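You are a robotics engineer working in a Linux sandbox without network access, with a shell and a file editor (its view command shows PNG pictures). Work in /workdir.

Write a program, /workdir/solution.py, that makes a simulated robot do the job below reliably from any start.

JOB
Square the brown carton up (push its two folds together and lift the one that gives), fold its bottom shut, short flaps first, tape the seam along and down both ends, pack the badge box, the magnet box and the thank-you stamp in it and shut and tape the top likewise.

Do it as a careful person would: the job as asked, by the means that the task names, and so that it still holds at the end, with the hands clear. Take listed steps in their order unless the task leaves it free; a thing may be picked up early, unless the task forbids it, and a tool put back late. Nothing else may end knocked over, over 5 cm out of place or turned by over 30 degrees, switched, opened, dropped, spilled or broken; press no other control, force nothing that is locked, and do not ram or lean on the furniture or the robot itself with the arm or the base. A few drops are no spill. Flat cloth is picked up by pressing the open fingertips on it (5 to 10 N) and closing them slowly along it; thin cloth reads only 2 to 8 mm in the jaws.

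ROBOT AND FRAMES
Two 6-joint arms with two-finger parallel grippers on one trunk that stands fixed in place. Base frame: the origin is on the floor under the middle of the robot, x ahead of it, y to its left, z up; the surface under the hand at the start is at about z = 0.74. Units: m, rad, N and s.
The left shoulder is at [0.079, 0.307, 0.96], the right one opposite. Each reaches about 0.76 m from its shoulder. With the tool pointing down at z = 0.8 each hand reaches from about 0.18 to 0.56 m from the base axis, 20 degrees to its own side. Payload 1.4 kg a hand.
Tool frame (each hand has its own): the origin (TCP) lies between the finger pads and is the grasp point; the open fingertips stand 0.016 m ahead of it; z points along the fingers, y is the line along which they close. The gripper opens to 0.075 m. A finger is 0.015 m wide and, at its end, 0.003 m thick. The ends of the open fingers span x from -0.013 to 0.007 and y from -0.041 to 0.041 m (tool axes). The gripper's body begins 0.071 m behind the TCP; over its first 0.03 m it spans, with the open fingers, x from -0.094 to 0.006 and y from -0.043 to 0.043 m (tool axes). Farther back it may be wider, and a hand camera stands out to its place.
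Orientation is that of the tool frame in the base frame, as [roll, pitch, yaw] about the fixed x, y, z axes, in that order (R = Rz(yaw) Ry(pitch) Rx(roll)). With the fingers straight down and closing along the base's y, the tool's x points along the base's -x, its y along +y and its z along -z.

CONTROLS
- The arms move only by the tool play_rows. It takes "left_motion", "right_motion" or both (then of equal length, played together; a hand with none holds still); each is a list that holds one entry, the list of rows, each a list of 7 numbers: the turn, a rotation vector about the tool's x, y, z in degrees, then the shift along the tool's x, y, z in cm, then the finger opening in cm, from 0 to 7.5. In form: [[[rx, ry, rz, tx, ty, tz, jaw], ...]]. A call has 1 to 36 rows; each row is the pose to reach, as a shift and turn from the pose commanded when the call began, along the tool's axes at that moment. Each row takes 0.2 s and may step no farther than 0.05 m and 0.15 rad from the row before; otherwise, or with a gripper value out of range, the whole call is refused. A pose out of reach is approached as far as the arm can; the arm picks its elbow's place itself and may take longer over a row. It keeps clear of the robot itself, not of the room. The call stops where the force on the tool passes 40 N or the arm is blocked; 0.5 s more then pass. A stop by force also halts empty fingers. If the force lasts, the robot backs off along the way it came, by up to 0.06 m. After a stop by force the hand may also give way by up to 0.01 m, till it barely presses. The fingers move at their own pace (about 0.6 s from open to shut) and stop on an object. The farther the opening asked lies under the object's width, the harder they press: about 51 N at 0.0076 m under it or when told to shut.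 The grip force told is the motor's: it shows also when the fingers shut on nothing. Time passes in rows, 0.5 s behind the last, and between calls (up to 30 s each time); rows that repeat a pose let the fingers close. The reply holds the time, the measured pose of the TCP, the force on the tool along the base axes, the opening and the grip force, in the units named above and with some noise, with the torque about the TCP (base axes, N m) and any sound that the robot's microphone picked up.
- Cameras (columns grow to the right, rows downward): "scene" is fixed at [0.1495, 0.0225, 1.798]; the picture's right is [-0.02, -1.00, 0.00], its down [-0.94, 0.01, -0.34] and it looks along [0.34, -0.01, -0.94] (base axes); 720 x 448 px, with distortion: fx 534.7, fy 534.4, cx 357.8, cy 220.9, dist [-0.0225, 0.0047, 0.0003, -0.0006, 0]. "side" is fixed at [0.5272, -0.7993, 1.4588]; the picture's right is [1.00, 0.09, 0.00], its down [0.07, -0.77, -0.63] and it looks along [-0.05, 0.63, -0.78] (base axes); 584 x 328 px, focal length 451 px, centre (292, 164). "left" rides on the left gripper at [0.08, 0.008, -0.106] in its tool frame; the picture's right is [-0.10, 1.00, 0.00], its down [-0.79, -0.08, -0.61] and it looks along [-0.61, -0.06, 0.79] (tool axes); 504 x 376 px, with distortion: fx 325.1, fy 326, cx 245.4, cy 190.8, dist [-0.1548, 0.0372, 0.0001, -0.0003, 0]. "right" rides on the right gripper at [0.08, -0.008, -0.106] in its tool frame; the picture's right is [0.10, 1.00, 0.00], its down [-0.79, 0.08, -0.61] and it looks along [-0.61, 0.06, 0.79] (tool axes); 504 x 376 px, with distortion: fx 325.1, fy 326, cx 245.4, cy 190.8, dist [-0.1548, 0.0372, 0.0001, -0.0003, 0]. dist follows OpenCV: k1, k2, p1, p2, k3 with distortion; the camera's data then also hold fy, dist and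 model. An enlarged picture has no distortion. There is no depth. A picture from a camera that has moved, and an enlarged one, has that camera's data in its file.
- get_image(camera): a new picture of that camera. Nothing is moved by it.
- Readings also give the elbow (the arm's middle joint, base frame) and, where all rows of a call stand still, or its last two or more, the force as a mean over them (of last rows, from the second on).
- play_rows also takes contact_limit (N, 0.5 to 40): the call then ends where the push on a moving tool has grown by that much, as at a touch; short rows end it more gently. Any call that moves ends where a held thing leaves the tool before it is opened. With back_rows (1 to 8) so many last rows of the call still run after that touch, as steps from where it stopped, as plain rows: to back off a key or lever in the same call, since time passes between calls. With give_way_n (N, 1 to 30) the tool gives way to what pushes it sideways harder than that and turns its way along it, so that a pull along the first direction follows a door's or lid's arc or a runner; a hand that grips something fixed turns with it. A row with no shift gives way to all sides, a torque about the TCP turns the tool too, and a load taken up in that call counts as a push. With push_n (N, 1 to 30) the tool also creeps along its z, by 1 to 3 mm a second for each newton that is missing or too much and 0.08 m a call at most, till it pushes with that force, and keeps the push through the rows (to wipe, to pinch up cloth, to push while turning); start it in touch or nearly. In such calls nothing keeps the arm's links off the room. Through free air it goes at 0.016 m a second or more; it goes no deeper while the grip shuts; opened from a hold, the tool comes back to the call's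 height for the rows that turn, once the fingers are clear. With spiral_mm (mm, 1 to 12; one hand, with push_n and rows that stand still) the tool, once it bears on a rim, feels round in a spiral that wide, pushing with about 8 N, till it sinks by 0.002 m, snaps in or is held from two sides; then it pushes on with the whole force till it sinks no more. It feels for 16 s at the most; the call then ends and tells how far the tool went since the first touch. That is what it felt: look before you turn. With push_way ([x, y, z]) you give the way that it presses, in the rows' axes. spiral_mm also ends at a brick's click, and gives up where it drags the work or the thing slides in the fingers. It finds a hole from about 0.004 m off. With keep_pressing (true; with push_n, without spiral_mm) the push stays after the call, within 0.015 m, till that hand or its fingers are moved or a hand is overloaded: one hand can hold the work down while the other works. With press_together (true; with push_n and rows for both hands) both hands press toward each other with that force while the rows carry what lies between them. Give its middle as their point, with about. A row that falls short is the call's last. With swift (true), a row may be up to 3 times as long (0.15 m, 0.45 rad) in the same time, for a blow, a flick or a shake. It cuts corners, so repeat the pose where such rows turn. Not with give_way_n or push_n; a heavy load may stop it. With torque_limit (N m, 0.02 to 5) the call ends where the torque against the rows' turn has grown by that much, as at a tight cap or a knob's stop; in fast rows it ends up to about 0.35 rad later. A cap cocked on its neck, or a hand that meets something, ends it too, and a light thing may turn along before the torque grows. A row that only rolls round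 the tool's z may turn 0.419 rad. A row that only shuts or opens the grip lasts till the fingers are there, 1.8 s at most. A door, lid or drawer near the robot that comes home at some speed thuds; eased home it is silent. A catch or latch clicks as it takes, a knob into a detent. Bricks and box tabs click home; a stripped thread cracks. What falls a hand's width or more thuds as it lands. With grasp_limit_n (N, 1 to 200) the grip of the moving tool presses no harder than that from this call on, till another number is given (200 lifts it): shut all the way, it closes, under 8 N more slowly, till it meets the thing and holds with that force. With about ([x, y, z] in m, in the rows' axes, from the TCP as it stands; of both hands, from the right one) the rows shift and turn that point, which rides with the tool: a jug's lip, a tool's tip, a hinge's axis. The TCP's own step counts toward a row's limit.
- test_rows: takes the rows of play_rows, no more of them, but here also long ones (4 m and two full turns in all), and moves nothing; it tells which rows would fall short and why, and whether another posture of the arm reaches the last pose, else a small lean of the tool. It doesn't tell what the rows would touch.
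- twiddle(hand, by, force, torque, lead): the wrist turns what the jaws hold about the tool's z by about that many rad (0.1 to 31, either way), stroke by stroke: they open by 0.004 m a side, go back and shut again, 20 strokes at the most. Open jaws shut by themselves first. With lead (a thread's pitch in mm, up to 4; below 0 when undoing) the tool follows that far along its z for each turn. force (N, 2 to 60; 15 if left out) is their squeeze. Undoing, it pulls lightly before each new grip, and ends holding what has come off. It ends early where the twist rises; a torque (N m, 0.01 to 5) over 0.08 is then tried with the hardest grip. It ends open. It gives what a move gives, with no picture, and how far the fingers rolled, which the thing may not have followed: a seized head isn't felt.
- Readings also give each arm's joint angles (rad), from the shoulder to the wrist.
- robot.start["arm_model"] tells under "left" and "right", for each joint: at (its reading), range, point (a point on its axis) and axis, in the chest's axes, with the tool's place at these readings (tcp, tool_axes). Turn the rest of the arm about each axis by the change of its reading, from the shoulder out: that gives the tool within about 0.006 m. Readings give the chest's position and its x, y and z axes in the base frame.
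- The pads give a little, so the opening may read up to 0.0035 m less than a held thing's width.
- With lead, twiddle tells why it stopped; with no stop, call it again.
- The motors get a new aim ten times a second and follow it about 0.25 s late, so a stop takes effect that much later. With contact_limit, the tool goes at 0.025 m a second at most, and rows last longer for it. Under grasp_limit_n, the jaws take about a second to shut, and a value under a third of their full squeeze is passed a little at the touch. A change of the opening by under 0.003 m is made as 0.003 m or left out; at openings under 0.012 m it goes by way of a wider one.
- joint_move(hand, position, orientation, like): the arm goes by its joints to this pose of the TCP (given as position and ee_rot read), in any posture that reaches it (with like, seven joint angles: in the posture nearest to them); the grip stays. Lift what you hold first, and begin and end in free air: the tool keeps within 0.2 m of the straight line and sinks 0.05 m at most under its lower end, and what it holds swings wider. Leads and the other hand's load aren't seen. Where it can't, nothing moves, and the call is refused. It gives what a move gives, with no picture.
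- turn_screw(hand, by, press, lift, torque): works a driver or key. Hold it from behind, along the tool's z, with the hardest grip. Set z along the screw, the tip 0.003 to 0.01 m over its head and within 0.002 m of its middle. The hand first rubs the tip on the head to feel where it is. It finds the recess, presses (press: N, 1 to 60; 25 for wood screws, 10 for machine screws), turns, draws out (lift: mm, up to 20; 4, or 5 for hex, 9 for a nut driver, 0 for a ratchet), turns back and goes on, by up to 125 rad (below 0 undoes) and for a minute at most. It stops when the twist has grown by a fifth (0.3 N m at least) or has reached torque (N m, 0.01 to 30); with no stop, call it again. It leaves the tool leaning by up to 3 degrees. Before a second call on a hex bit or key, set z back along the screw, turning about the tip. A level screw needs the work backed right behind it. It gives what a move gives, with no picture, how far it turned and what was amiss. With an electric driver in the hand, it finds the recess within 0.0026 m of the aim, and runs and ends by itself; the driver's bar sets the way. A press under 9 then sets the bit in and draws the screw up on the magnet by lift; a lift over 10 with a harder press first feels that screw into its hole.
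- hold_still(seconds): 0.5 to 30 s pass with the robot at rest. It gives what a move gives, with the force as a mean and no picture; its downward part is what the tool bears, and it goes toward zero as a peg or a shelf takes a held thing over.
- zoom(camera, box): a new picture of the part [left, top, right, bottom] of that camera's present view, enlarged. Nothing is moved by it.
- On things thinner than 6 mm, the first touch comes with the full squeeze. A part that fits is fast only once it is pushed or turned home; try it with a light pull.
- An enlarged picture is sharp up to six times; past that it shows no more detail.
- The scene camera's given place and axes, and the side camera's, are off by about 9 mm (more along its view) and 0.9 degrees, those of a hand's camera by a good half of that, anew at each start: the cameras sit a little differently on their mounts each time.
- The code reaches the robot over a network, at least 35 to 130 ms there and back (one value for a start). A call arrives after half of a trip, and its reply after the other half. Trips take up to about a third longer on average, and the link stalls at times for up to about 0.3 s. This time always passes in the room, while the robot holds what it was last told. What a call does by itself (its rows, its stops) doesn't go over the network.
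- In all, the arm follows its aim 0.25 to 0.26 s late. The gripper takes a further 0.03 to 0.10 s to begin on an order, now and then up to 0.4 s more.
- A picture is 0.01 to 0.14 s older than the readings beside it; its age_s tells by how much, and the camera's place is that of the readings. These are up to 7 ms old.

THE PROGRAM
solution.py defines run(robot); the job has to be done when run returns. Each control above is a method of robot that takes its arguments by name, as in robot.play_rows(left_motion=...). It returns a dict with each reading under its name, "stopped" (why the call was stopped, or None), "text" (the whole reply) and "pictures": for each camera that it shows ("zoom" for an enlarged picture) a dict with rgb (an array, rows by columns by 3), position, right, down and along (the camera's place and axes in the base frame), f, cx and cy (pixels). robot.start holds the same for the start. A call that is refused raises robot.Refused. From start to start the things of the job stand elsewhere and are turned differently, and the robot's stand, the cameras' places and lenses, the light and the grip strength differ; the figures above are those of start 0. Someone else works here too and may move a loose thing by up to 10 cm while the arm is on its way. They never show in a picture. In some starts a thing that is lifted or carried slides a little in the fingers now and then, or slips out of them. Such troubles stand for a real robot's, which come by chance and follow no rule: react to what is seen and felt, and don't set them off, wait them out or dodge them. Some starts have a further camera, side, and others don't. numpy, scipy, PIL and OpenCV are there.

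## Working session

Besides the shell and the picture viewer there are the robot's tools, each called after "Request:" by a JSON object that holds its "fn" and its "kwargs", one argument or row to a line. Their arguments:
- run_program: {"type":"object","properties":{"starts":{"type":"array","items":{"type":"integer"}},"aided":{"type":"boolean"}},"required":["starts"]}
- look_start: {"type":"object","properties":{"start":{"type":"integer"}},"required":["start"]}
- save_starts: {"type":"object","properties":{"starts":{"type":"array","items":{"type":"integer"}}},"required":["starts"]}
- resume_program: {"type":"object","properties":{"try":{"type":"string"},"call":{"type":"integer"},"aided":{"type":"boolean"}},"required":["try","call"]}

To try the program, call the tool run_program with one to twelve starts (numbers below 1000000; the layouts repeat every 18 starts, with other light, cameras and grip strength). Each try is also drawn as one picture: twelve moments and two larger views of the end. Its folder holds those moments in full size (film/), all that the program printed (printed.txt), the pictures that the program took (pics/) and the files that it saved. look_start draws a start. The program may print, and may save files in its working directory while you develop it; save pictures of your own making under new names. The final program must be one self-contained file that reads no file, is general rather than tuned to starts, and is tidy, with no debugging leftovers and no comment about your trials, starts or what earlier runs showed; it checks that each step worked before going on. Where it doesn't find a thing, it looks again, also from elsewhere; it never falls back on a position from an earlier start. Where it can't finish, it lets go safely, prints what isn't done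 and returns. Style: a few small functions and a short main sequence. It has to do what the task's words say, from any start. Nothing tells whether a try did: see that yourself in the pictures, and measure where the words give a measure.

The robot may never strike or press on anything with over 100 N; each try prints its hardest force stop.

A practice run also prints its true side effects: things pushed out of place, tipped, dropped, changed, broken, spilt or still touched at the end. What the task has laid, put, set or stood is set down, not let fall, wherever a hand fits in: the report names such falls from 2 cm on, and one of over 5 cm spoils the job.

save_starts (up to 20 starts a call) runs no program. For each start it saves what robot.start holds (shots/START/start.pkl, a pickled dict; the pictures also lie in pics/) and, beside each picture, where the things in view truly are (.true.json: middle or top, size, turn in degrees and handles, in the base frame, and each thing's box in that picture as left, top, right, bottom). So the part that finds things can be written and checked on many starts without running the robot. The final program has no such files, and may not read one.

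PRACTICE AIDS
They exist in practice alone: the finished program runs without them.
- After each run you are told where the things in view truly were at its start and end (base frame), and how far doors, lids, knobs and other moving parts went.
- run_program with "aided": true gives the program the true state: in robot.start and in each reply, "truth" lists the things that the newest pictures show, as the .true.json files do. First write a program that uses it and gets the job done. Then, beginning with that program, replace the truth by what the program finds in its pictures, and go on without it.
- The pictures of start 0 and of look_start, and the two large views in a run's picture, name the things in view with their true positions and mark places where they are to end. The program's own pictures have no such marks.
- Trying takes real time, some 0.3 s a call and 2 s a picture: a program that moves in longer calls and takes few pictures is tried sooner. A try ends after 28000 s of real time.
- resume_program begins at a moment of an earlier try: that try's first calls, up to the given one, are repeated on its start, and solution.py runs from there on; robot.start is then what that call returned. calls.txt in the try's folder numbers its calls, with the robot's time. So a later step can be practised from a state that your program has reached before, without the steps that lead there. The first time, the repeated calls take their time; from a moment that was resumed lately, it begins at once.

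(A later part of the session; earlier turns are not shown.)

```bash
cd /workdir && cat src/7_fold* | head -3; cat src/8_tape.py src/9_main.py
```

```text
# ---- folding the flaps


# ---- the tape gun

ROLLER = np.array([0.1415, -0.051, 0.003])
GUN_GRIP = np.array([-0.05, -0.017, 0]), frame(lean(X, 35), Y)
GUN_PARTS = np.array([cuboid([-0.09, -0.017, 0], np.eye(3), (0.127, 0.021, 0.028))]
                     + [cuboid([0.034, 0.008, 0], turn(angle * DEG * Z), (0.106, 0.014, 0.048))
                        for angle in range(0, 180, 15)])


def lying_gun(x, y, yaw):
    return [x, y, TABLE + 0.029] + GUN_PARTS @ turn(yaw * Z).T


def spot_gun(view, near=np.array([0.42, -0.5]), span=0.3):
    return spot(view, lying_gun, 'brown or teal', near, span, np.arange(-90, 91, 6) * DEG)


class Gun:
    """The tape gun in the right hand: its place and turn there, and where it belongs on the table."""

    def __init__(self, rig):
        self.rig, self.arm = rig, rig.right
        self.p, self.R = -GUN_GRIP[0] @ GUN_GRIP[1], GUN_GRIP[1].T
        reach_for(rig, 'tape gun', self.arm, spot_gun, self.plan)
        self.home = rig.places.setdefault('gun home', rig.places['tape gun'])
        rig.grip([self.arm], 0, rows=4, grasp_limit_n=200)
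        check(0.015 < self.arm.gap < 0.03, 'the tape gun is not in the fingers')
        self.p = self.p + (self.arm.aim.p - self.arm.pose()[0]) @ self.arm.aim.R * [1, 0, 1]
        self.arm.weight, self.arm.weight_at = 5.0, self.p + self.R @ (0.008 * X)
        self.arm.taken_from = self.lying(self.home)
        rig.go(self.arm, *(self.lying(rig.places['tape gun'], height) for height in (0.03, 0.15)), step=0.02, hold=0)

    def plan(self, place):
        grasp = self.lying(place)
        return self.arm, (Aim(grasp.p - 0.1 * grasp.R[:, 2], grasp.R, OPEN), grasp)

    def lying(self, place, height=0.0):
        return touch(on_table(place, 0.029 + height), turn(place[2] * Z) @ self.R.T, tip=self.p)

    def roller(self):
        return self.arm.point(self.p + self.R @ ROLLER)

    def over(self, box, u, z, slope, force=ZERO, v=0.0):
        """The aim that has the roller at u and z by the seam, with the handle raised by slope towards the robot."""
        R = turn((box.place[2] - 0.7 * np.clip(u, -0.1, 0.122)) * Z) @ turn(slope * DEG * Y) @ turn(90 * DEG * X)
        return touch(box.at(u, v, z), R @ self.R.T, force, tip=self.p + self.R @ ROLLER)

    def measure(self):
        """Holds the gun low over bare table and finds how it has come to sit in the fingers."""
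        self.rig.travel({self.arm: self.over(Box([0.41, -0.25, 17 * DEG], 0.8), 0, 0, 48)}, hold=2)
        p, R = self.arm.pose()

        def held(*x):
            turned = turn(self.R @ x[3:]) @ self.R
            return self.p + self.R @ (GUN_GRIP[0] + x[:3]) - turned @ GUN_GRIP[0], turned

        def shape(*x):
            return p + (held(*x)[0] + GUN_PARTS @ held(*x)[1].T) @ R.T

        found = fit([self.rig.overview(p, 0.45)], shape, 'brown or teal', np.zeros(6),
                    [0.005, 0.004, 0.005, 0.02, 0.08, 0.02], (0.025, 0.02, 0.012, 0.006, 0.004, 0.003), gap=0.005)
        note('held', np.round(found.x * ([1000] * 3 + [1 / DEG] * 3), 1), round(found.seen, 2), round(found.matched, 2))  #dev
        check(self.arm.gap > 0.015, 'the tape gun has slipped')
        if found.seen > 0.35 and found.matched > 0.6:
            self.p, self.R = held(*found.x * [0, 0, 1, 0, 1, 0])
            self.arm.taken_from = self.lying(self.home)


# ---- taping

END, TOP, DEPTH = 0.126, 0.013, -0.064


def pressing(box, u, z, force, yaw, tilt):
    """The left hand's open fingers on the top, one each side of the seam."""
    towards = turn(-yaw * DEG * Z) @ box.u
    return touch(box.at(u, 0, z), frame(lean(towards, tilt), cross(Z, towards)), -force * Z, OPEN)


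def hold_flaps(rig, box):
    """Presses both long flaps shut near the robot's end, and then leans the hand out of the gun's way."""
    arm, hand, shift = rig.left, partial(pressing, box, -0.04), ZERO
    rig.travel({arm: hand(0.09, 0, 10, 20)})
    rig.go(arm, hand(0.055, 0, 10, 20), step=0.015, hold=0)
    rig.go(arm, hand(0.03, 3, 10, 20), hand(0.004, 14, 10, 20), step=0.007, hold=2)
    check(abs(arm.point()[2] - box.c[2] - 0.004) < 0.012, 'the long flaps do not go down')
    ways = ([hand(0.005, *pose) for pose in ((14, 28, 21), (14, 45, 23), (14, 56, 32), (16, yaw, 41), (19, yaw, tilt))]
            for yaw in (62, 68, 74) for tilt in (54, 48))
    for aim in arm.easiest(ways, enough=0.03):
        shift = np.clip(shift + 0.7 * (box.at(-0.04, -0.005, 0) - arm.point()), -0.012, 0.012) * [1, 1, 0]
        rig.go(arm, aim._replace(p=aim.p + shift), step=0.007, swing=0.07, rows=2)


def leave_flaps(rig, box):
    p, R = rig.left.pose()
    rig.go(rig.left, Aim(p + 0.006 * box.v + 0.016 * Z, R), rows=3, hold=0)
    rig.go(rig.left, Aim(p + 0.1 * box.v + 0.025 * Z, R), Aim(p + 0.22 * box.v + 0.08 * (box.u + Z), R), hold=0)


def hold_far_end(rig, box):
    rig.travel({rig.left: pressing(box, 0.04, 0.06, 0, 42, 26)})
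    rig.go(rig.left, *(pressing(box, 0.04, z, force, 42, 26) for z, force in ((0.012, 0), (0.003, 4), (0.003, 19))),
           step=0.015, rows=3)


class Taping:
    """Guides the gun's roller round the carton. It rolls freely, so it may not press on the corners."""

    def __init__(self, rig, gun, box):
        self.rig, self.gun, self.box = rig, gun, box
        self.drag, self.hand = ZERO, None

    def roll(self, u, z, slope, normal=ZERO, force=0.0, tolerance=0.008):
        """Rolls on to u and z, pressing on the face with this normal, which is then taken to be where it is felt."""
        rig, box = self.rig, self.box
        for _ in range(5):
            self.drag = self.drag - (self.drag @ normal) * normal
            leg = {rig.right: self.gun.over(box, u, z, slope, self.drag - force * normal)}
            if self.hand:
                leg[rig.left] = self.hand._replace(wrench=self.hand.wrench + np.r_[force * self.brace, ZERO])
            rig.move([leg], step=0.006 if force else 0.012, swing=0.05, rows=2)
            check(rig.right.gap > 0.015, 'the tape gun has slipped')
            note('gun', self.gun, box, round(1000 * u), round(1000 * z), round(force, 1), np.round([box.u, box.v, Z] @ self.drag, 1))  #dev
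            miss = box.at(u, 0, z) - self.gun.roller()
            beyond = miss @ normal
            stray = miss - beyond * normal
            check(abs(beyond) < 0.03, 'the roller does not bear on the carton')
            box.c = box.c - beyond * normal
            if abs(beyond) < 0.003:
                self.drag = np.clip(self.drag + 60 * stray, -2, 2)
            if norm(stray) < tolerance:
                break
        check(norm(stray) < 0.015, 'the roller does not follow the carton')

    def glide(self, u, z, slope, tolerance=0.012):
        self.drag = 0.5 * self.drag
        self.roll(u, z, slope, tolerance=tolerance)

    def follow(self):
        self.box = follow_box(self.rig, self.box) or self.box

    def far_wall(self):
        rig, gun, box = self.rig, self.gun, self.box
        rig.go(gun.arm, gun.over(box, 0.09, 0.04, 62), step=0.02, hold=0)
        self.roll(0.09, TOP, 62, Z, 2)
        rig.go(gun.arm, gun.over(box, 0.09, 0.04, 62), gun.over(box, 0.15, 0.04, 68), gun.over(box, 0.147, DEPTH, 80),
               step=0.02, swing=0.07, hold=0)
        self.hand, self.brace = rig.left.aim, 0.45 * box.u
        self.glide(END + 0.01, DEPTH, 80, 0.005)
        self.roll(END, DEPTH, 80, box.u, 2)
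        self.roll(END, DEPTH, 80, box.u, 5)
        self.drag = self.drag + 0.7 * Z
        for z, slope in ((-0.051, 79), (-0.038, 76), (-0.025, 72), (-0.013, 68)):
            self.roll(END, z, slope, box.u, 5, 0.005)
        self.glide(END + 0.003, -0.008, 66)
        self.hand = None
        self.glide(END + 0.003, 0.026, 62)
        self.glide(0.1, 0.024, 62, 0.004)
        self.roll(0.1, TOP, 62, Z, 2.5, 0.004)

    def seam(self, start, end):
        for u in np.linspace(start, end, 1 + int((start - end) / 0.012)):
            self.roll(u, TOP, np.interp(u, [-0.1, 0.06], [53, 62]), Z, np.interp(u, [0.03, 0.06], [7, 10]))

    def near_wall(self):
        rig, box = self.rig, self.box
        hold_far_end(rig, box)
        self.roll(-0.098, TOP, 52, Z, 6, 0.003)
        self.glide(-0.098, TOP + 0.004, 52)
        self.glide(-END - 0.012, TOP + 0.004, 48, 0.008)
        self.glide(-END - 0.01, -0.017, 42, 0.004)
        self.hand, self.brace = rig.left.aim, -0.45 * box.u
        self.roll(-END, -0.017, 41, -box.u, 2.5, 0.004)
        for z in np.linspace(-0.017, DEPTH, 5):
            self.roll(-END, z, 41, -box.u, 5.5, 0.005)

    def cut(self):
        """Tips the gun until the blade cuts, and takes it away."""
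        rig, gun, box = self.rig, self.gun, self.box
        rig.heard.clear()
        with suppress(Trouble):
            for slope in (48, 53, 58, 63):
                self.roll(-END - 0.0008 * (slope - 46), DEPTH, slope, -box.u, 5, 0.014)
                if 'snap' in ' '.join(rig.heard):
                    break
        rig.move([{rig.left: self.hand, gun.arm: gun.over(box, -0.148, DEPTH, slope)}], step=0.006, rows=3, hold=0)
        rig.move([{rig.left: Aim(self.hand.p + 0.01 * Z, self.hand.R), gun.arm: gun.over(box, -0.15, -0.01, 57)},
                  {rig.left: Aim(self.hand.p + 0.06 * Z, self.hand.R), gun.arm: gun.over(box, -0.145, 0.04, 60)}],
                 step=0.02, hold=0)


def lay_tape(rig, gun):
    box = find_box(rig)
    hold_flaps(rig, box)
    box = follow_box(rig, box)
    check(box and (np.abs(box.place - WORK_PLACES[rig.upright]) < [0.025, 0.025, 7 * DEG]).all(), 'the carton has moved')
    gun.measure()
    rig.travel({gun.arm: gun.over(box, 0.06, 0.06, 50, v=-0.2)}, {gun.arm: gun.over(box, 0.09, 0.08, 55, v=-0.1)})
    taping = Taping(rig, gun, box)
    taping.far_wall()
    taping.seam(0.1, 0.075)
    leave_flaps(rig, box)
    taping.follow()
    taping.seam(0.062, -0.09)
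    taping.follow()
    taping.near_wall()
    taping.cut()
    rig.rest()


def bare_length(view, box, start, end):
    """How much of the line from start to end looks like the card beside it, and so has no tape on it."""
    line = np.linspace(start, end, int(norm(end - start) / 0.002))[:, None]
    colours = np.dstack([view.warm, 2 * view.green, 0.7 * np.log(view.light)]).astype(np.float32)
    middle, *sides = (np.median(sample(colours, view.project(line + np.outer(np.linspace(v - 0.01, v + 0.01, 9), box.v))), 1)
                      for v in (0, 0.05, -0.05))
    contrast = np.linalg.norm(np.maximum(middle - sides, [-np.inf, -np.inf, 0]), axis=2).min(0)
    return 0.002 * (contrast < 0.08).sum()


def check_tape(rig):
    """Looks at the seam from above, and at each end with a hand's camera."""
    box = find_box(rig)
    bare = [bare_length(rig.overview(box.c, 0.35), box, box.at(-0.106, 0, 0), box.at(0.106, 0, 0))]
    walls = {arm: box.at(arm.side * (LENGTH / 2 + CARD), 0, 0) for arm in rig.arms}
    rig.travel({arm: gaze(wall - 0.03 * Z, box.at(arm.side * 0.21, arm.side * 0.15, 0.11), 30)
                for arm, wall in walls.items()}, hold=1)
    bare += [bare_length(rig.look(arm), box, wall - 0.008 * Z, wall - 0.044 * Z) for arm, wall in walls.items()]
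    rig.rest()
    note('bare', np.round(bare, 3))  #dev
    check(max(bare) < 0.007, 'the tape has a gap')


def tape(rig):
    """Tapes the far end, the seam and the near end in one run, and puts the gun back."""
    fold_long_flaps(rig)
    lay_tape(rig, Gun(rig))
    put_back(rig, rig.right)
    rig.places['tape gun'] = rig.places.pop('gun home')
    check_tape(rig)

# ---- the job

def back_off(rig):
    """Frees both hands, puts back what they hold, and brings them up and aside."""
    failures = Trouble, rig.robot.Refused
    for arm in rig.arms:
        if arm.gap < 0.015 or not arm.taken_from:
            arm.weight = 0.0
            with suppress(*failures):
                let_go(rig, arm, arm.gap + 0.01)
    rig.withdraw()
    for arm in sorted(rig.arms, key=lambda arm: bool(arm.taken_from)):
        for _ in range(3):
            if arm.taken_from:
                with suppress(*failures):
                    put_back(rig, arm)
        with suppress(*failures):
            rig.swing(arm, arm.home)


def attempt(rig, step, tries=4):
    for _ in range(tries):
        try:
            step(rig)
            return True
        except (Trouble, rig.robot.Refused) as trouble:
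            print(f'{step.__name__}: {trouble}')
            note('TROUBLE', step.__name__, trouble)  #dev
            back_off(rig)
    return False


JOB = (('measure the arms and cameras', calibrate),
       ('make room', clear_table),
       ('square the carton up', square),
       ('stand it bottom up', stand),
       ("fold the bottom's short flaps", fold_short_flaps),
       ("fold the bottom's long flaps", fold_long_flaps),
       ('tape the bottom', tape),
       ('turn the carton over', turn_over),
       ('pack the three things', pack),
       ("fold the top's short flaps", fold_short_flaps),
       ("fold the top's long flaps", fold_long_flaps),
       ('tape the top', tape))


def run(robot):
    rig = Rig(robot)
    for done, (_, step) in enumerate(JOB):
        if not attempt(rig, step):
            print('Not done:', '; '.join(task for task, _ in JOB[done:]))
            return
    print('The carton is packed and taped shut.')
STEPS = 'calibrate clear_table square stand fold_short_flaps fold_long_flaps tape turn_over pack fold_short_flaps2 fold_long_flaps2 tape2'.split()  #dev
```

```bash
cd /workdir && cat src/8_turn.py src/8_u_pack.py src/4_items.py src/5_square.py
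```

```text
# ---- turning the carton over

HALF_SIZE = np.array([LENGTH / 2 + CARD, (FLAP + LONG_WALL + CARD) / 2])


def carton_on_end(x, y, yaw, corner=90 * DEG):
    """The carton on a short wall; yaw points from its closed bottom to its open top."""
    centre = np.array([x, y, TABLE + HALF_SIZE[0]]) - (FLAP - CARD) / 2 * heading(yaw)
    R = turn(yaw * Z) @ turn(-90 * DEG * Y) @ turn((90 * DEG - corner) * Z)
    return carton(centre, R, corner, STRAIGHT, np.full(4, 90 * DEG))


def find_stance(rig):
    """Whether the carton stands on end, and its x, y and yaw."""
    rig.rest()
    x, y, yaw = rig.places['carton']
    view, fits = rig.overview(np.array([x, y, TABLE + 0.1]), 0.65), []
    standing = standing_carton(rig.upright, STRAIGHT if rig.upright else SHUT)
    for on_end, shape in enumerate((standing, carton_on_end)):
        score, place = search(view, shape, 'brown', np.array([x, y]), 0.16, yaw + np.arange(-40, 41, 4) * DEG)
        found = fit([view], shape, 'brown', np.r_[place, 90 * DEG], [0.02, 0.02, 0.1, 0.1])
        fits.append((2 * score + found.seen, on_end, found))
    _, on_end, found = max(fits)
    note('stance', [(round(s, 2), f.x.round(3), round(f.seen, 2), round(f.matched, 2)) for s, _, f in fits])  #dev
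    check(found.seen > 0.3 and found.matched > 0.5, 'the carton does not stand as it should')
    rig.places['carton'] = found.x[:3]
    return on_end, found.x[:3]


def quarter_turn(rig, place, half, pivot, goal, forwards):
    """Lifts the carton by a pivot, from which it swings a quarter turn towards the robot, and sets it down at goal.

    Its half size, and the pivot's place from its middle, are given forwards and upwards."""
    start, end = place + np.r_[pivot[0] * heading(place[2])[:2], 0], goal - np.r_[pivot[1] * heading(goal[2])[:2], 0]
    top = norm(half + pivot) + 0.012
    carry(rig, [(*start, half[1] + pivot[1], forwards), (*(start + end) / 2, top, 30), (*end, top, 30),
                (*end, half[0] + pivot[0] - 0.004, 30)])
    rig.places['carton'] = goal


def turn_over(rig):
    """Turns the carton over its near end, in two quarter turns."""
    goal = WORK_PLACES[True]
    for _ in range(6):
        on_end, place = find_stance(rig)
        if on_end:
            rig.upright, rig.short_flaps = True, 0
            quarter_turn(rig, place, HALF_SIZE[::-1], np.array([0.014, 0]), goal, 0)
        elif rig.upright:
            return
        else:
            quarter_turn(rig, place, HALF_SIZE, np.array([0.075, 0.028]), goal - [0, 0, 12 * DEG], 30)
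    raise Trouble('the carton could not be turned over')


# ---- packing

Slot = namedtuple('Slot', 'item v level lean')
SLOTS = Slot(BADGE, 0.025, 0, 0), Slot(MAGNET, -0.035, 0, 7), Slot(STAMP, 0.023, BADGE.size[2], 0)
FLOOR = TABLE + 2 * CARD + 0.001


def take_upright(rig, item):
    """Takes an item from straight above with the left hand, after laying it within that hand's reach if need be."""
    for _ in range(3):
        arm = take(rig, item, upright=True)
        along = heading(rig.places[item.name][2])
        if arm is rig.left and arm.aim.R[2, 2] < -0.999 and abs(arm.aim.R[:, 0] @ along) > 0.99:
            return arm
        set_aside(rig, item, arm)
    raise Trouble(f'the {item.name} cannot be taken from above')


def way_in(box, slot, height):
    """The aims that lower the hand to a slot. It only just fits in the carton, lengthwise."""
    levels = 0.975, 0.89, 0.835, FLOOR + slot.level + height
    return [Aim(box.at(0.006, share * slot.v, z - box.c[2]), turn(-(slot.lean + more) * DEG * box.u) @ frame(-Z, box.v))
            for z, share, more in zip(levels, (0.5, 0.8, 1, 1), (16, 6, 0, 0))]


def seen_inside(rig, box, item):
    view = rig.overview(box.c, 0.4)
    u, v = np.meshgrid(np.arange(-0.105, 0.105, 0.002), np.arange(-0.072, 0.072, 0.002))
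    area = sample(view.mask(item.colour), view.project(box.at(u[..., None], v[..., None], -0.065))).sum() * 0.002 ** 2
    note('inside', item.name, round(area / item.size[0] / item.size[1], 2))  #dev
    return area > 0.15 * item.size[0] * item.size[1]


def put_in(rig, slot):
    item = slot.item
    arm = take_upright(rig, item)
    rig.shift({arm: 0.09 * Z})
    way = way_in(find_box(rig), slot, arm.taken_from.p[2] - TABLE)
    check(arm.ease(way) > -0.15, 'the carton is out of reach')
    rig.travel({arm: way[0]}, hold=1)
    check(arm.gap > 0.018, f'the {item.name} slipped from the fingers')
    try:
        rig.go(arm, *way[1:3], step=0.015)
        rig.settle([arm])
        rig.go(arm, way[3], step=0.008)
        note('in', rig.look(arm) and item.name)  #dev
        check(arm.pose()[0][2] < way[3].p[2] + 0.02, f'the {item.name} does not go down into the carton')
        let_go(rig, arm, item.size[1] + 0.008)
    finally:
        if arm.gap < 0.018 or not arm.taken_from:
            rig.packed.append(item.name)
    rig.go(arm, *way[2::-1], step=0.02, hold=0)


def pack(rig):
    """Sets the two boxes side by side in the carton, and the stamp on top."""
    for slot in SLOTS:
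        box = bring_to_work_place(rig)
        if slot.item is not STAMP and seen_inside(rig, box, slot.item):
            rig.packed.append(slot.item.name)
        if slot.item.name not in rig.packed:
            put_in(rig, slot)

# ---- the three things to pack

GENTLE = 15
ASIDE = 0.3


def spot_item(item, view, near=np.array([0.45, 0.15]), span=0.35):
    return spot(view, item_shape(item), item.colour, near, span, np.arange(-90, 90, 10) * DEG,
                least=1.3 if item is STAMP else 1.0)


def grasps(item, place, ways):
    """For each lean, sideways lean and twist in ways: a pose to look from, and the grasp of an item."""
    for forward, sideways, twist in ways:
        for yaw in sorted((place[2], place[2] + np.pi), key=lambda yaw: -np.cos(yaw)):
            along = heading(yaw + twist * DEG)
            R = turn(sideways * DEG * along) @ frame(lean(along, forward), cross(Z, along))
            p = on_table(place, max(0.023 + 0.0004 * abs(sideways), item.size[2] - 0.005))
            yield [Aim(p - R @ [-0.025, 0, 0.1], R, OPEN), Aim(p, R)]


def plan_grasp(rig, item, upright, place):
    """The arm and its aims for taking an item: squarely with the left hand if it can, else in any way that holds."""
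    ways = [(forward, 0, 0) for forward in ((0,) if upright else (0, 10, 20, 30, -10))]
    plan = rig.left.easiest(grasps(item, place, ways), 0.1, 0.04, above=0.04)
    if plan:
        return rig.left, plan
    twists = (0, 20, -20, 90) if item.size[0] < 0.065 else (0, 20, -20)
    ways = sorted(((forward, sideways, twist) for forward in range(0, 60, 10) for sideways in (0, 15, -15)
                   for twist in twists), key=lambda way: way[0] + 2 * abs(way[1]) + 2 * abs(wrap(way[2], 90)))
    for least in (0.05, -0.02):
        for arm in rig.arms:
            plan = arm.easiest(grasps(item, place, ways), 0.1, least, above=0.005)
            if plan:
                return arm, plan
    raise Trouble(f'the {item.name} is out of reach')


def reach_for(rig, name, searcher, spotter, planner):
    """Brings open fingers round a thing, looking at it from close by first; returns the arm."""
    place = rig.places.pop(name, None)
    for _ in range(5):
        place = find(rig, searcher, name, spotter) if place is None else place
        arm, (above, grasp) = planner(place)
        rig.travel({**{other: other.home for other in rig.arms}, arm: above}, hold=1)
        expected, place = place, spotter(rig.look(arm), place, 0.13)
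        note('item', name, place)  #dev
        if place is not None and norm((place - expected)[:2]) < 0.02 and abs(wrap(place[2] - expected[2], np.pi)) < 0.15:
            R = turn(wrap(place[2] - expected[2], np.pi) * Z)
            grasp = Aim(on_table(place) + R @ (grasp.p - on_table(expected)), R @ grasp.R, OPEN)
            rig.go(arm, grasp._replace(p=grasp.p + 0.035 * Z), step=0.02)
            rig.settle([arm], 0.003)
            rig.go(arm, grasp, step=0.012)
            rig.places[name] = place
            return arm
    raise Trouble(f'the {name} could not be taken')


def take(rig, item, upright=False):
    """Takes an item; returns the arm that holds it."""
    arm = reach_for(rig, item.name, rig.left, partial(spot_item, item), partial(plan_grasp, rig, item, upright))
    rig.grip([arm], 0, rows=5, grasp_limit_n=GENTLE)
    check(0.018 < arm.gap < 0.07, f'the {item.name} is not in the fingers')
    arm.taken_from = arm.aim
    return arm


def let_go(rig, arm, jaw):
    arm.taken_from = None
    rig.grip([arm], jaw, grasp_limit_n=200)


def put_back(rig, arm):
    """Sets what a hand holds down where it was taken from."""
    p, R = arm.taken_from[:2]
    rig.travel({arm: Aim(p + 0.15 * Z, R)})
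    rig.go(arm, Aim(p + 0.03 * Z, R), step=0.02)
    rig.go(arm, Aim(p + 0.002 * Z, R), step=0.007)
    arm.weight = 0.0
    rig.go(arm, Aim(p, R), rows=2)
    let_go(rig, arm, arm.gap + 0.028)
    rig.shift({arm: 0.08 * Z})


def free_spots(rig, item):
    """Places with room for an item, those well to the left first."""
    others = [rig.places[other.name][:2] for other in ITEMS if other is not item and other.name in rig.places]
    x, y, yaw = rig.places['carton']
    spots = [np.array([x, y]) for y in (0.325, 0.37, 0.25, 0.18, 0.11, 0.04, -0.02) for x in np.arange(0.28, 0.53, 0.02)]
    return [spot for spot in spots if all(norm(spot - other) > 0.098 for other in others)
            and (np.abs((spot - [x, y]) @ turn(yaw * Z)[:2, :2]) > [0.185, 0.24]).any()]


def set_aside(rig, item, arm):
    """Sets the item in the hand down as far out of the carton's way as the arm can."""
    held, yaw = arm.aim, wrap(rig.places[item.name][2], np.pi)
    down, = arm.easiest(([Aim(on_table(spot, held.p[2] - TABLE + 0.002), turn(by * Z) @ held.R)]
                         for spot in free_spots(rig, item) for by in (-yaw, np.pi - yaw, -yaw / 2)), 0.05, above=0.005)
    rig.go(arm, Aim(held.p + 0.045 * Z, held.R), Aim(down.p + 0.045 * Z, down.R), swing=0.14, hold=0)
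    check(arm.gap > 0.018, f'the {item.name} slipped from the fingers')
    rig.go(arm, down, step=0.012)
    let_go(rig, arm, OPEN)
    rig.shift({arm: 0.08 * Z})
    rig.places[item.name] = np.r_[down.p[:2], yaw + turn_of(down.R @ held.R.T)[2]]


def clear_table(rig):
    """Makes room for the carton."""
    rig.rest()
    view = rig.overview()
    for item in ITEMS:
        place = spot_item(item, view)
        rig.places[item.name] = find(rig, rig.left, item.name, partial(spot_item, item)) if place is None else place
    for item in sorted(ITEMS, key=lambda item: norm(rig.places[item.name][:2] - [0.3, ASIDE])):
        for _ in range(3):
            x, y, _ = rig.places[item.name]
            if y < ASIDE or not 0.27 < x < 0.53:
                set_aside(rig, item, take(rig, item))


# ---- squaring the carton up

FLAT_PLACE = np.array([0.385, -0.07, 0.0])


def slide_flat(rig, place):
    """Slides the flat carton towards its place with a fingertip of each hand."""
    swing = np.clip(-place[2], -40 * DEG, 40 * DEG)
    way = on_table(FLAT_PLACE) - 0.045 * X * (abs(place[2]) > 35 * DEG) - on_table(place)

    def finger(arm, tilt, share, height, force=0):
        middle = on_table(place, height) + way * share + max(0.335 - place[0], 0) * heading(swing * share)
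        point = middle + 0.105 * arm.side * cross(Z, heading(swing * (share - 0.5)))
        push = force * (0.4 * (share > 0) * unit(way) - Z)
        return touch(point, frame(lean(X - arm.side * Y, tilt), Y + arm.side * X / 3), push, 0)

    def fingers(*state):
        return {arm: finger(arm, tilt, *state) for arm, tilt in tilts.items()}

    tilts = {arm: max((20, 28, 36, 44), key=lambda tilt: min(0.1, arm.ease([finger(arm, tilt, 0, 0.011, 3.5)])))
             for arm in rig.arms}
    rig.travel(fingers(0, 0.09))
    rig.move([fingers(0, 0.016), fingers(0, 0.011, 3.5)], step=0.02, rows=2)
    rig.move([fingers(share, 0.011, 3.5) for share in (0.25, 0.5, 0.75, 1)], step=0.015, hold=2)
    rig.move([fingers(1, 0.08)], hold=0)


def centre_flat(rig):
    """Brings the flat carton between the arms, its bottom towards the robot."""
    for _ in range(9):
        place = rig.places['carton'] = find_flat(rig)[0]
        note('flat', place)  #dev
        if (np.abs(place - FLAT_PLACE) < [0.018, 0.025, 8 * DEG]).all():
            return place
        slide_flat(rig, place)
    raise Trouble('the flat carton could not be brought between the arms')


def find_lying(rig, corner):
    """The x, y and yaw of the carton on its side, and the angle of its corners."""
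    x, y, yaw = rig.places['carton'][:3]
    rig.rest()
    view = rig.overview(np.array([x, y, TABLE + 0.06]), 0.62)
    fits = []
    for angle in {corner, *np.radians([2, 35, 65, 90, 110])}:
        place = search(view, lambda *place: lying_carton(*place, angle), 'brown', np.array([x, y]), 0.14,
                       yaw + np.arange(-30, 31, 5) * DEG)[1]
        fits.append(fit([view], lying_carton, 'brown', np.r_[place, angle], [0.02, 0.02, 0.1, 0.2]))
    best = max(fits, key=lambda found: found.seen)
    note('lying', best.x, best.seen, sorted(round(f.seen, 2) for f in fits))  #dev
    check(best.seen > 0.4, 'the carton does not lie as it should')
    rig.places['carton'] = best.x[:3]
    return best.x


def bend_corners(rig, place):
    """Pushes the two folds together, lifts the right one and bends the corners as far as they go."""
    *_, yaw, corner = place
    up, left = heading(yaw), cross(Z, heading(yaw))
    pivot = on_table(place, CARD) + (WIDTH / 2 * np.cos(corner) - LENGTH / 2) * left
    level = np.zeros(2)

    def fingers(angle, force, gap=0.0, above=0.0, down=(0, 0)):
        wall_angle = min(angle, 106 * DEG)
        wall, floor = turn(-wall_angle * up) @ -left, turn((angle - wall_angle) * up) @ left
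        early, late = np.interp(angle, [0.15, 0.5], [1, 0]), np.interp(angle, [0.35, 1.35], [0, 1])
        tips = np.outer(level + above, Z) + pivot + [
            (LENGTH + 0.001 + 0.004 * late + gap) * floor + 0.006 * late * wall,
            (WIDTH + 0.001 - 0.013 * late) * wall - (0.004 * late + gap) * left - (0.009 - 0.0075 * early) * Z]
        push = force * unit(tips[1] - tips[0])
        return {rig.left: touch(tips[0], frame(lean(-left, 45) + 0.3 * late * up, left),
                                push - down[0] * Z, 0, TIP - 0.0025 * Y),
                rig.right: touch(tips[1], frame(lean(left, 4 + 18 * early + 4 * late) + 0.15 * late * up, left),
                                 -push - down[1] * Z, 0, TIP + 0.0025 * Y)}

    def folds_give(force):
        rig.move([fingers(FLAT, 7, down=(2.5, 0))], step=0.008, rows=3, hold=2)
        flat = rig.span()
        note('span', flat)  #dev
        check(abs(flat - LENGTH - WIDTH) < 0.025, 'the folds are not between the fingers')
        rig.move([fingers(8 * DEG, 10, down=(2.5, -0.7)), fingers(9 * DEG, force, down=(2.5, -0.7))], rows=3, hold=2)
        flat = rig.span()
        rig.move([fingers(16 * DEG, force, down=(2, 0)), fingers(30 * DEG, force - 4, down=(1, 0))], step=0.008)
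        note('span', force, flat, rig.span())  #dev
        return flat - rig.span() > 0.005

    rig.travel(fingers(corner, 0, 0.03, 0.1))
    rig.move([fingers(corner, 0, 0.015, 0.015)], step=0.02)
    if corner > 15 * DEG:
        rig.move([fingers(corner, 0, 0.012, 0.003), fingers(corner, 0, 0.002)], step=0.005)
    else:
        rig.move([fingers(FLAT, 0, 0.012, (0.003, -0.0045)), fingers(FLAT, 0, 0.012, (-0.002, -0.0095), (3, 3))],
                 rows=2, hold=2)
        level += [arm.pose()[0][2] - arm.aim.p[2] - 0.002 for arm in rig.arms]
        note('level', level)  #dev
        rig.move([fingers(FLAT, 0, 0.01, 0, (2, 0)), fingers(FLAT, 1, 0.002, 0, (2, 0))], rows=3, hold=0)
        if not any(map(folds_give, (18, 23, 28))):
            rig.move([fingers(corner, 8), fingers(corner, 0, 0.01)], step=0.01)
            raise Trouble('the folds did not give')
    rig.move([fingers(angle * DEG, np.interp(angle, [35, 50, 70, 105], [9, 6, 4, 2]))
              for angle in range(42, 147, 8) if angle * DEG > corner + 0.05], step=0.012, hold=5)
    rig.move([fingers(angle * DEG, 1.5) for angle in range(138, 105, -8)]
             + [fingers(95 * DEG, 0), fingers(80 * DEG, 0, 0.015)], step=0.012, hold=0)
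    rig.shift({arm: 0.04 * arm.side * left + 0.04 * Z for arm in rig.arms})


def square(rig):
    """Opens the carton, and bends its corners past square until they spring back to just that."""
    place = find_lying(rig, FLAT)
    for _ in range(4):
        if place[3] < 15 * DEG:
            place[:3] = centre_flat(rig)
        if place[3] < 85 * DEG:
            bend_corners(rig, place)
            place = find_lying(rig, 85 * DEG)
    check(place[3] > 75 * DEG, 'the carton does not stay square')
```

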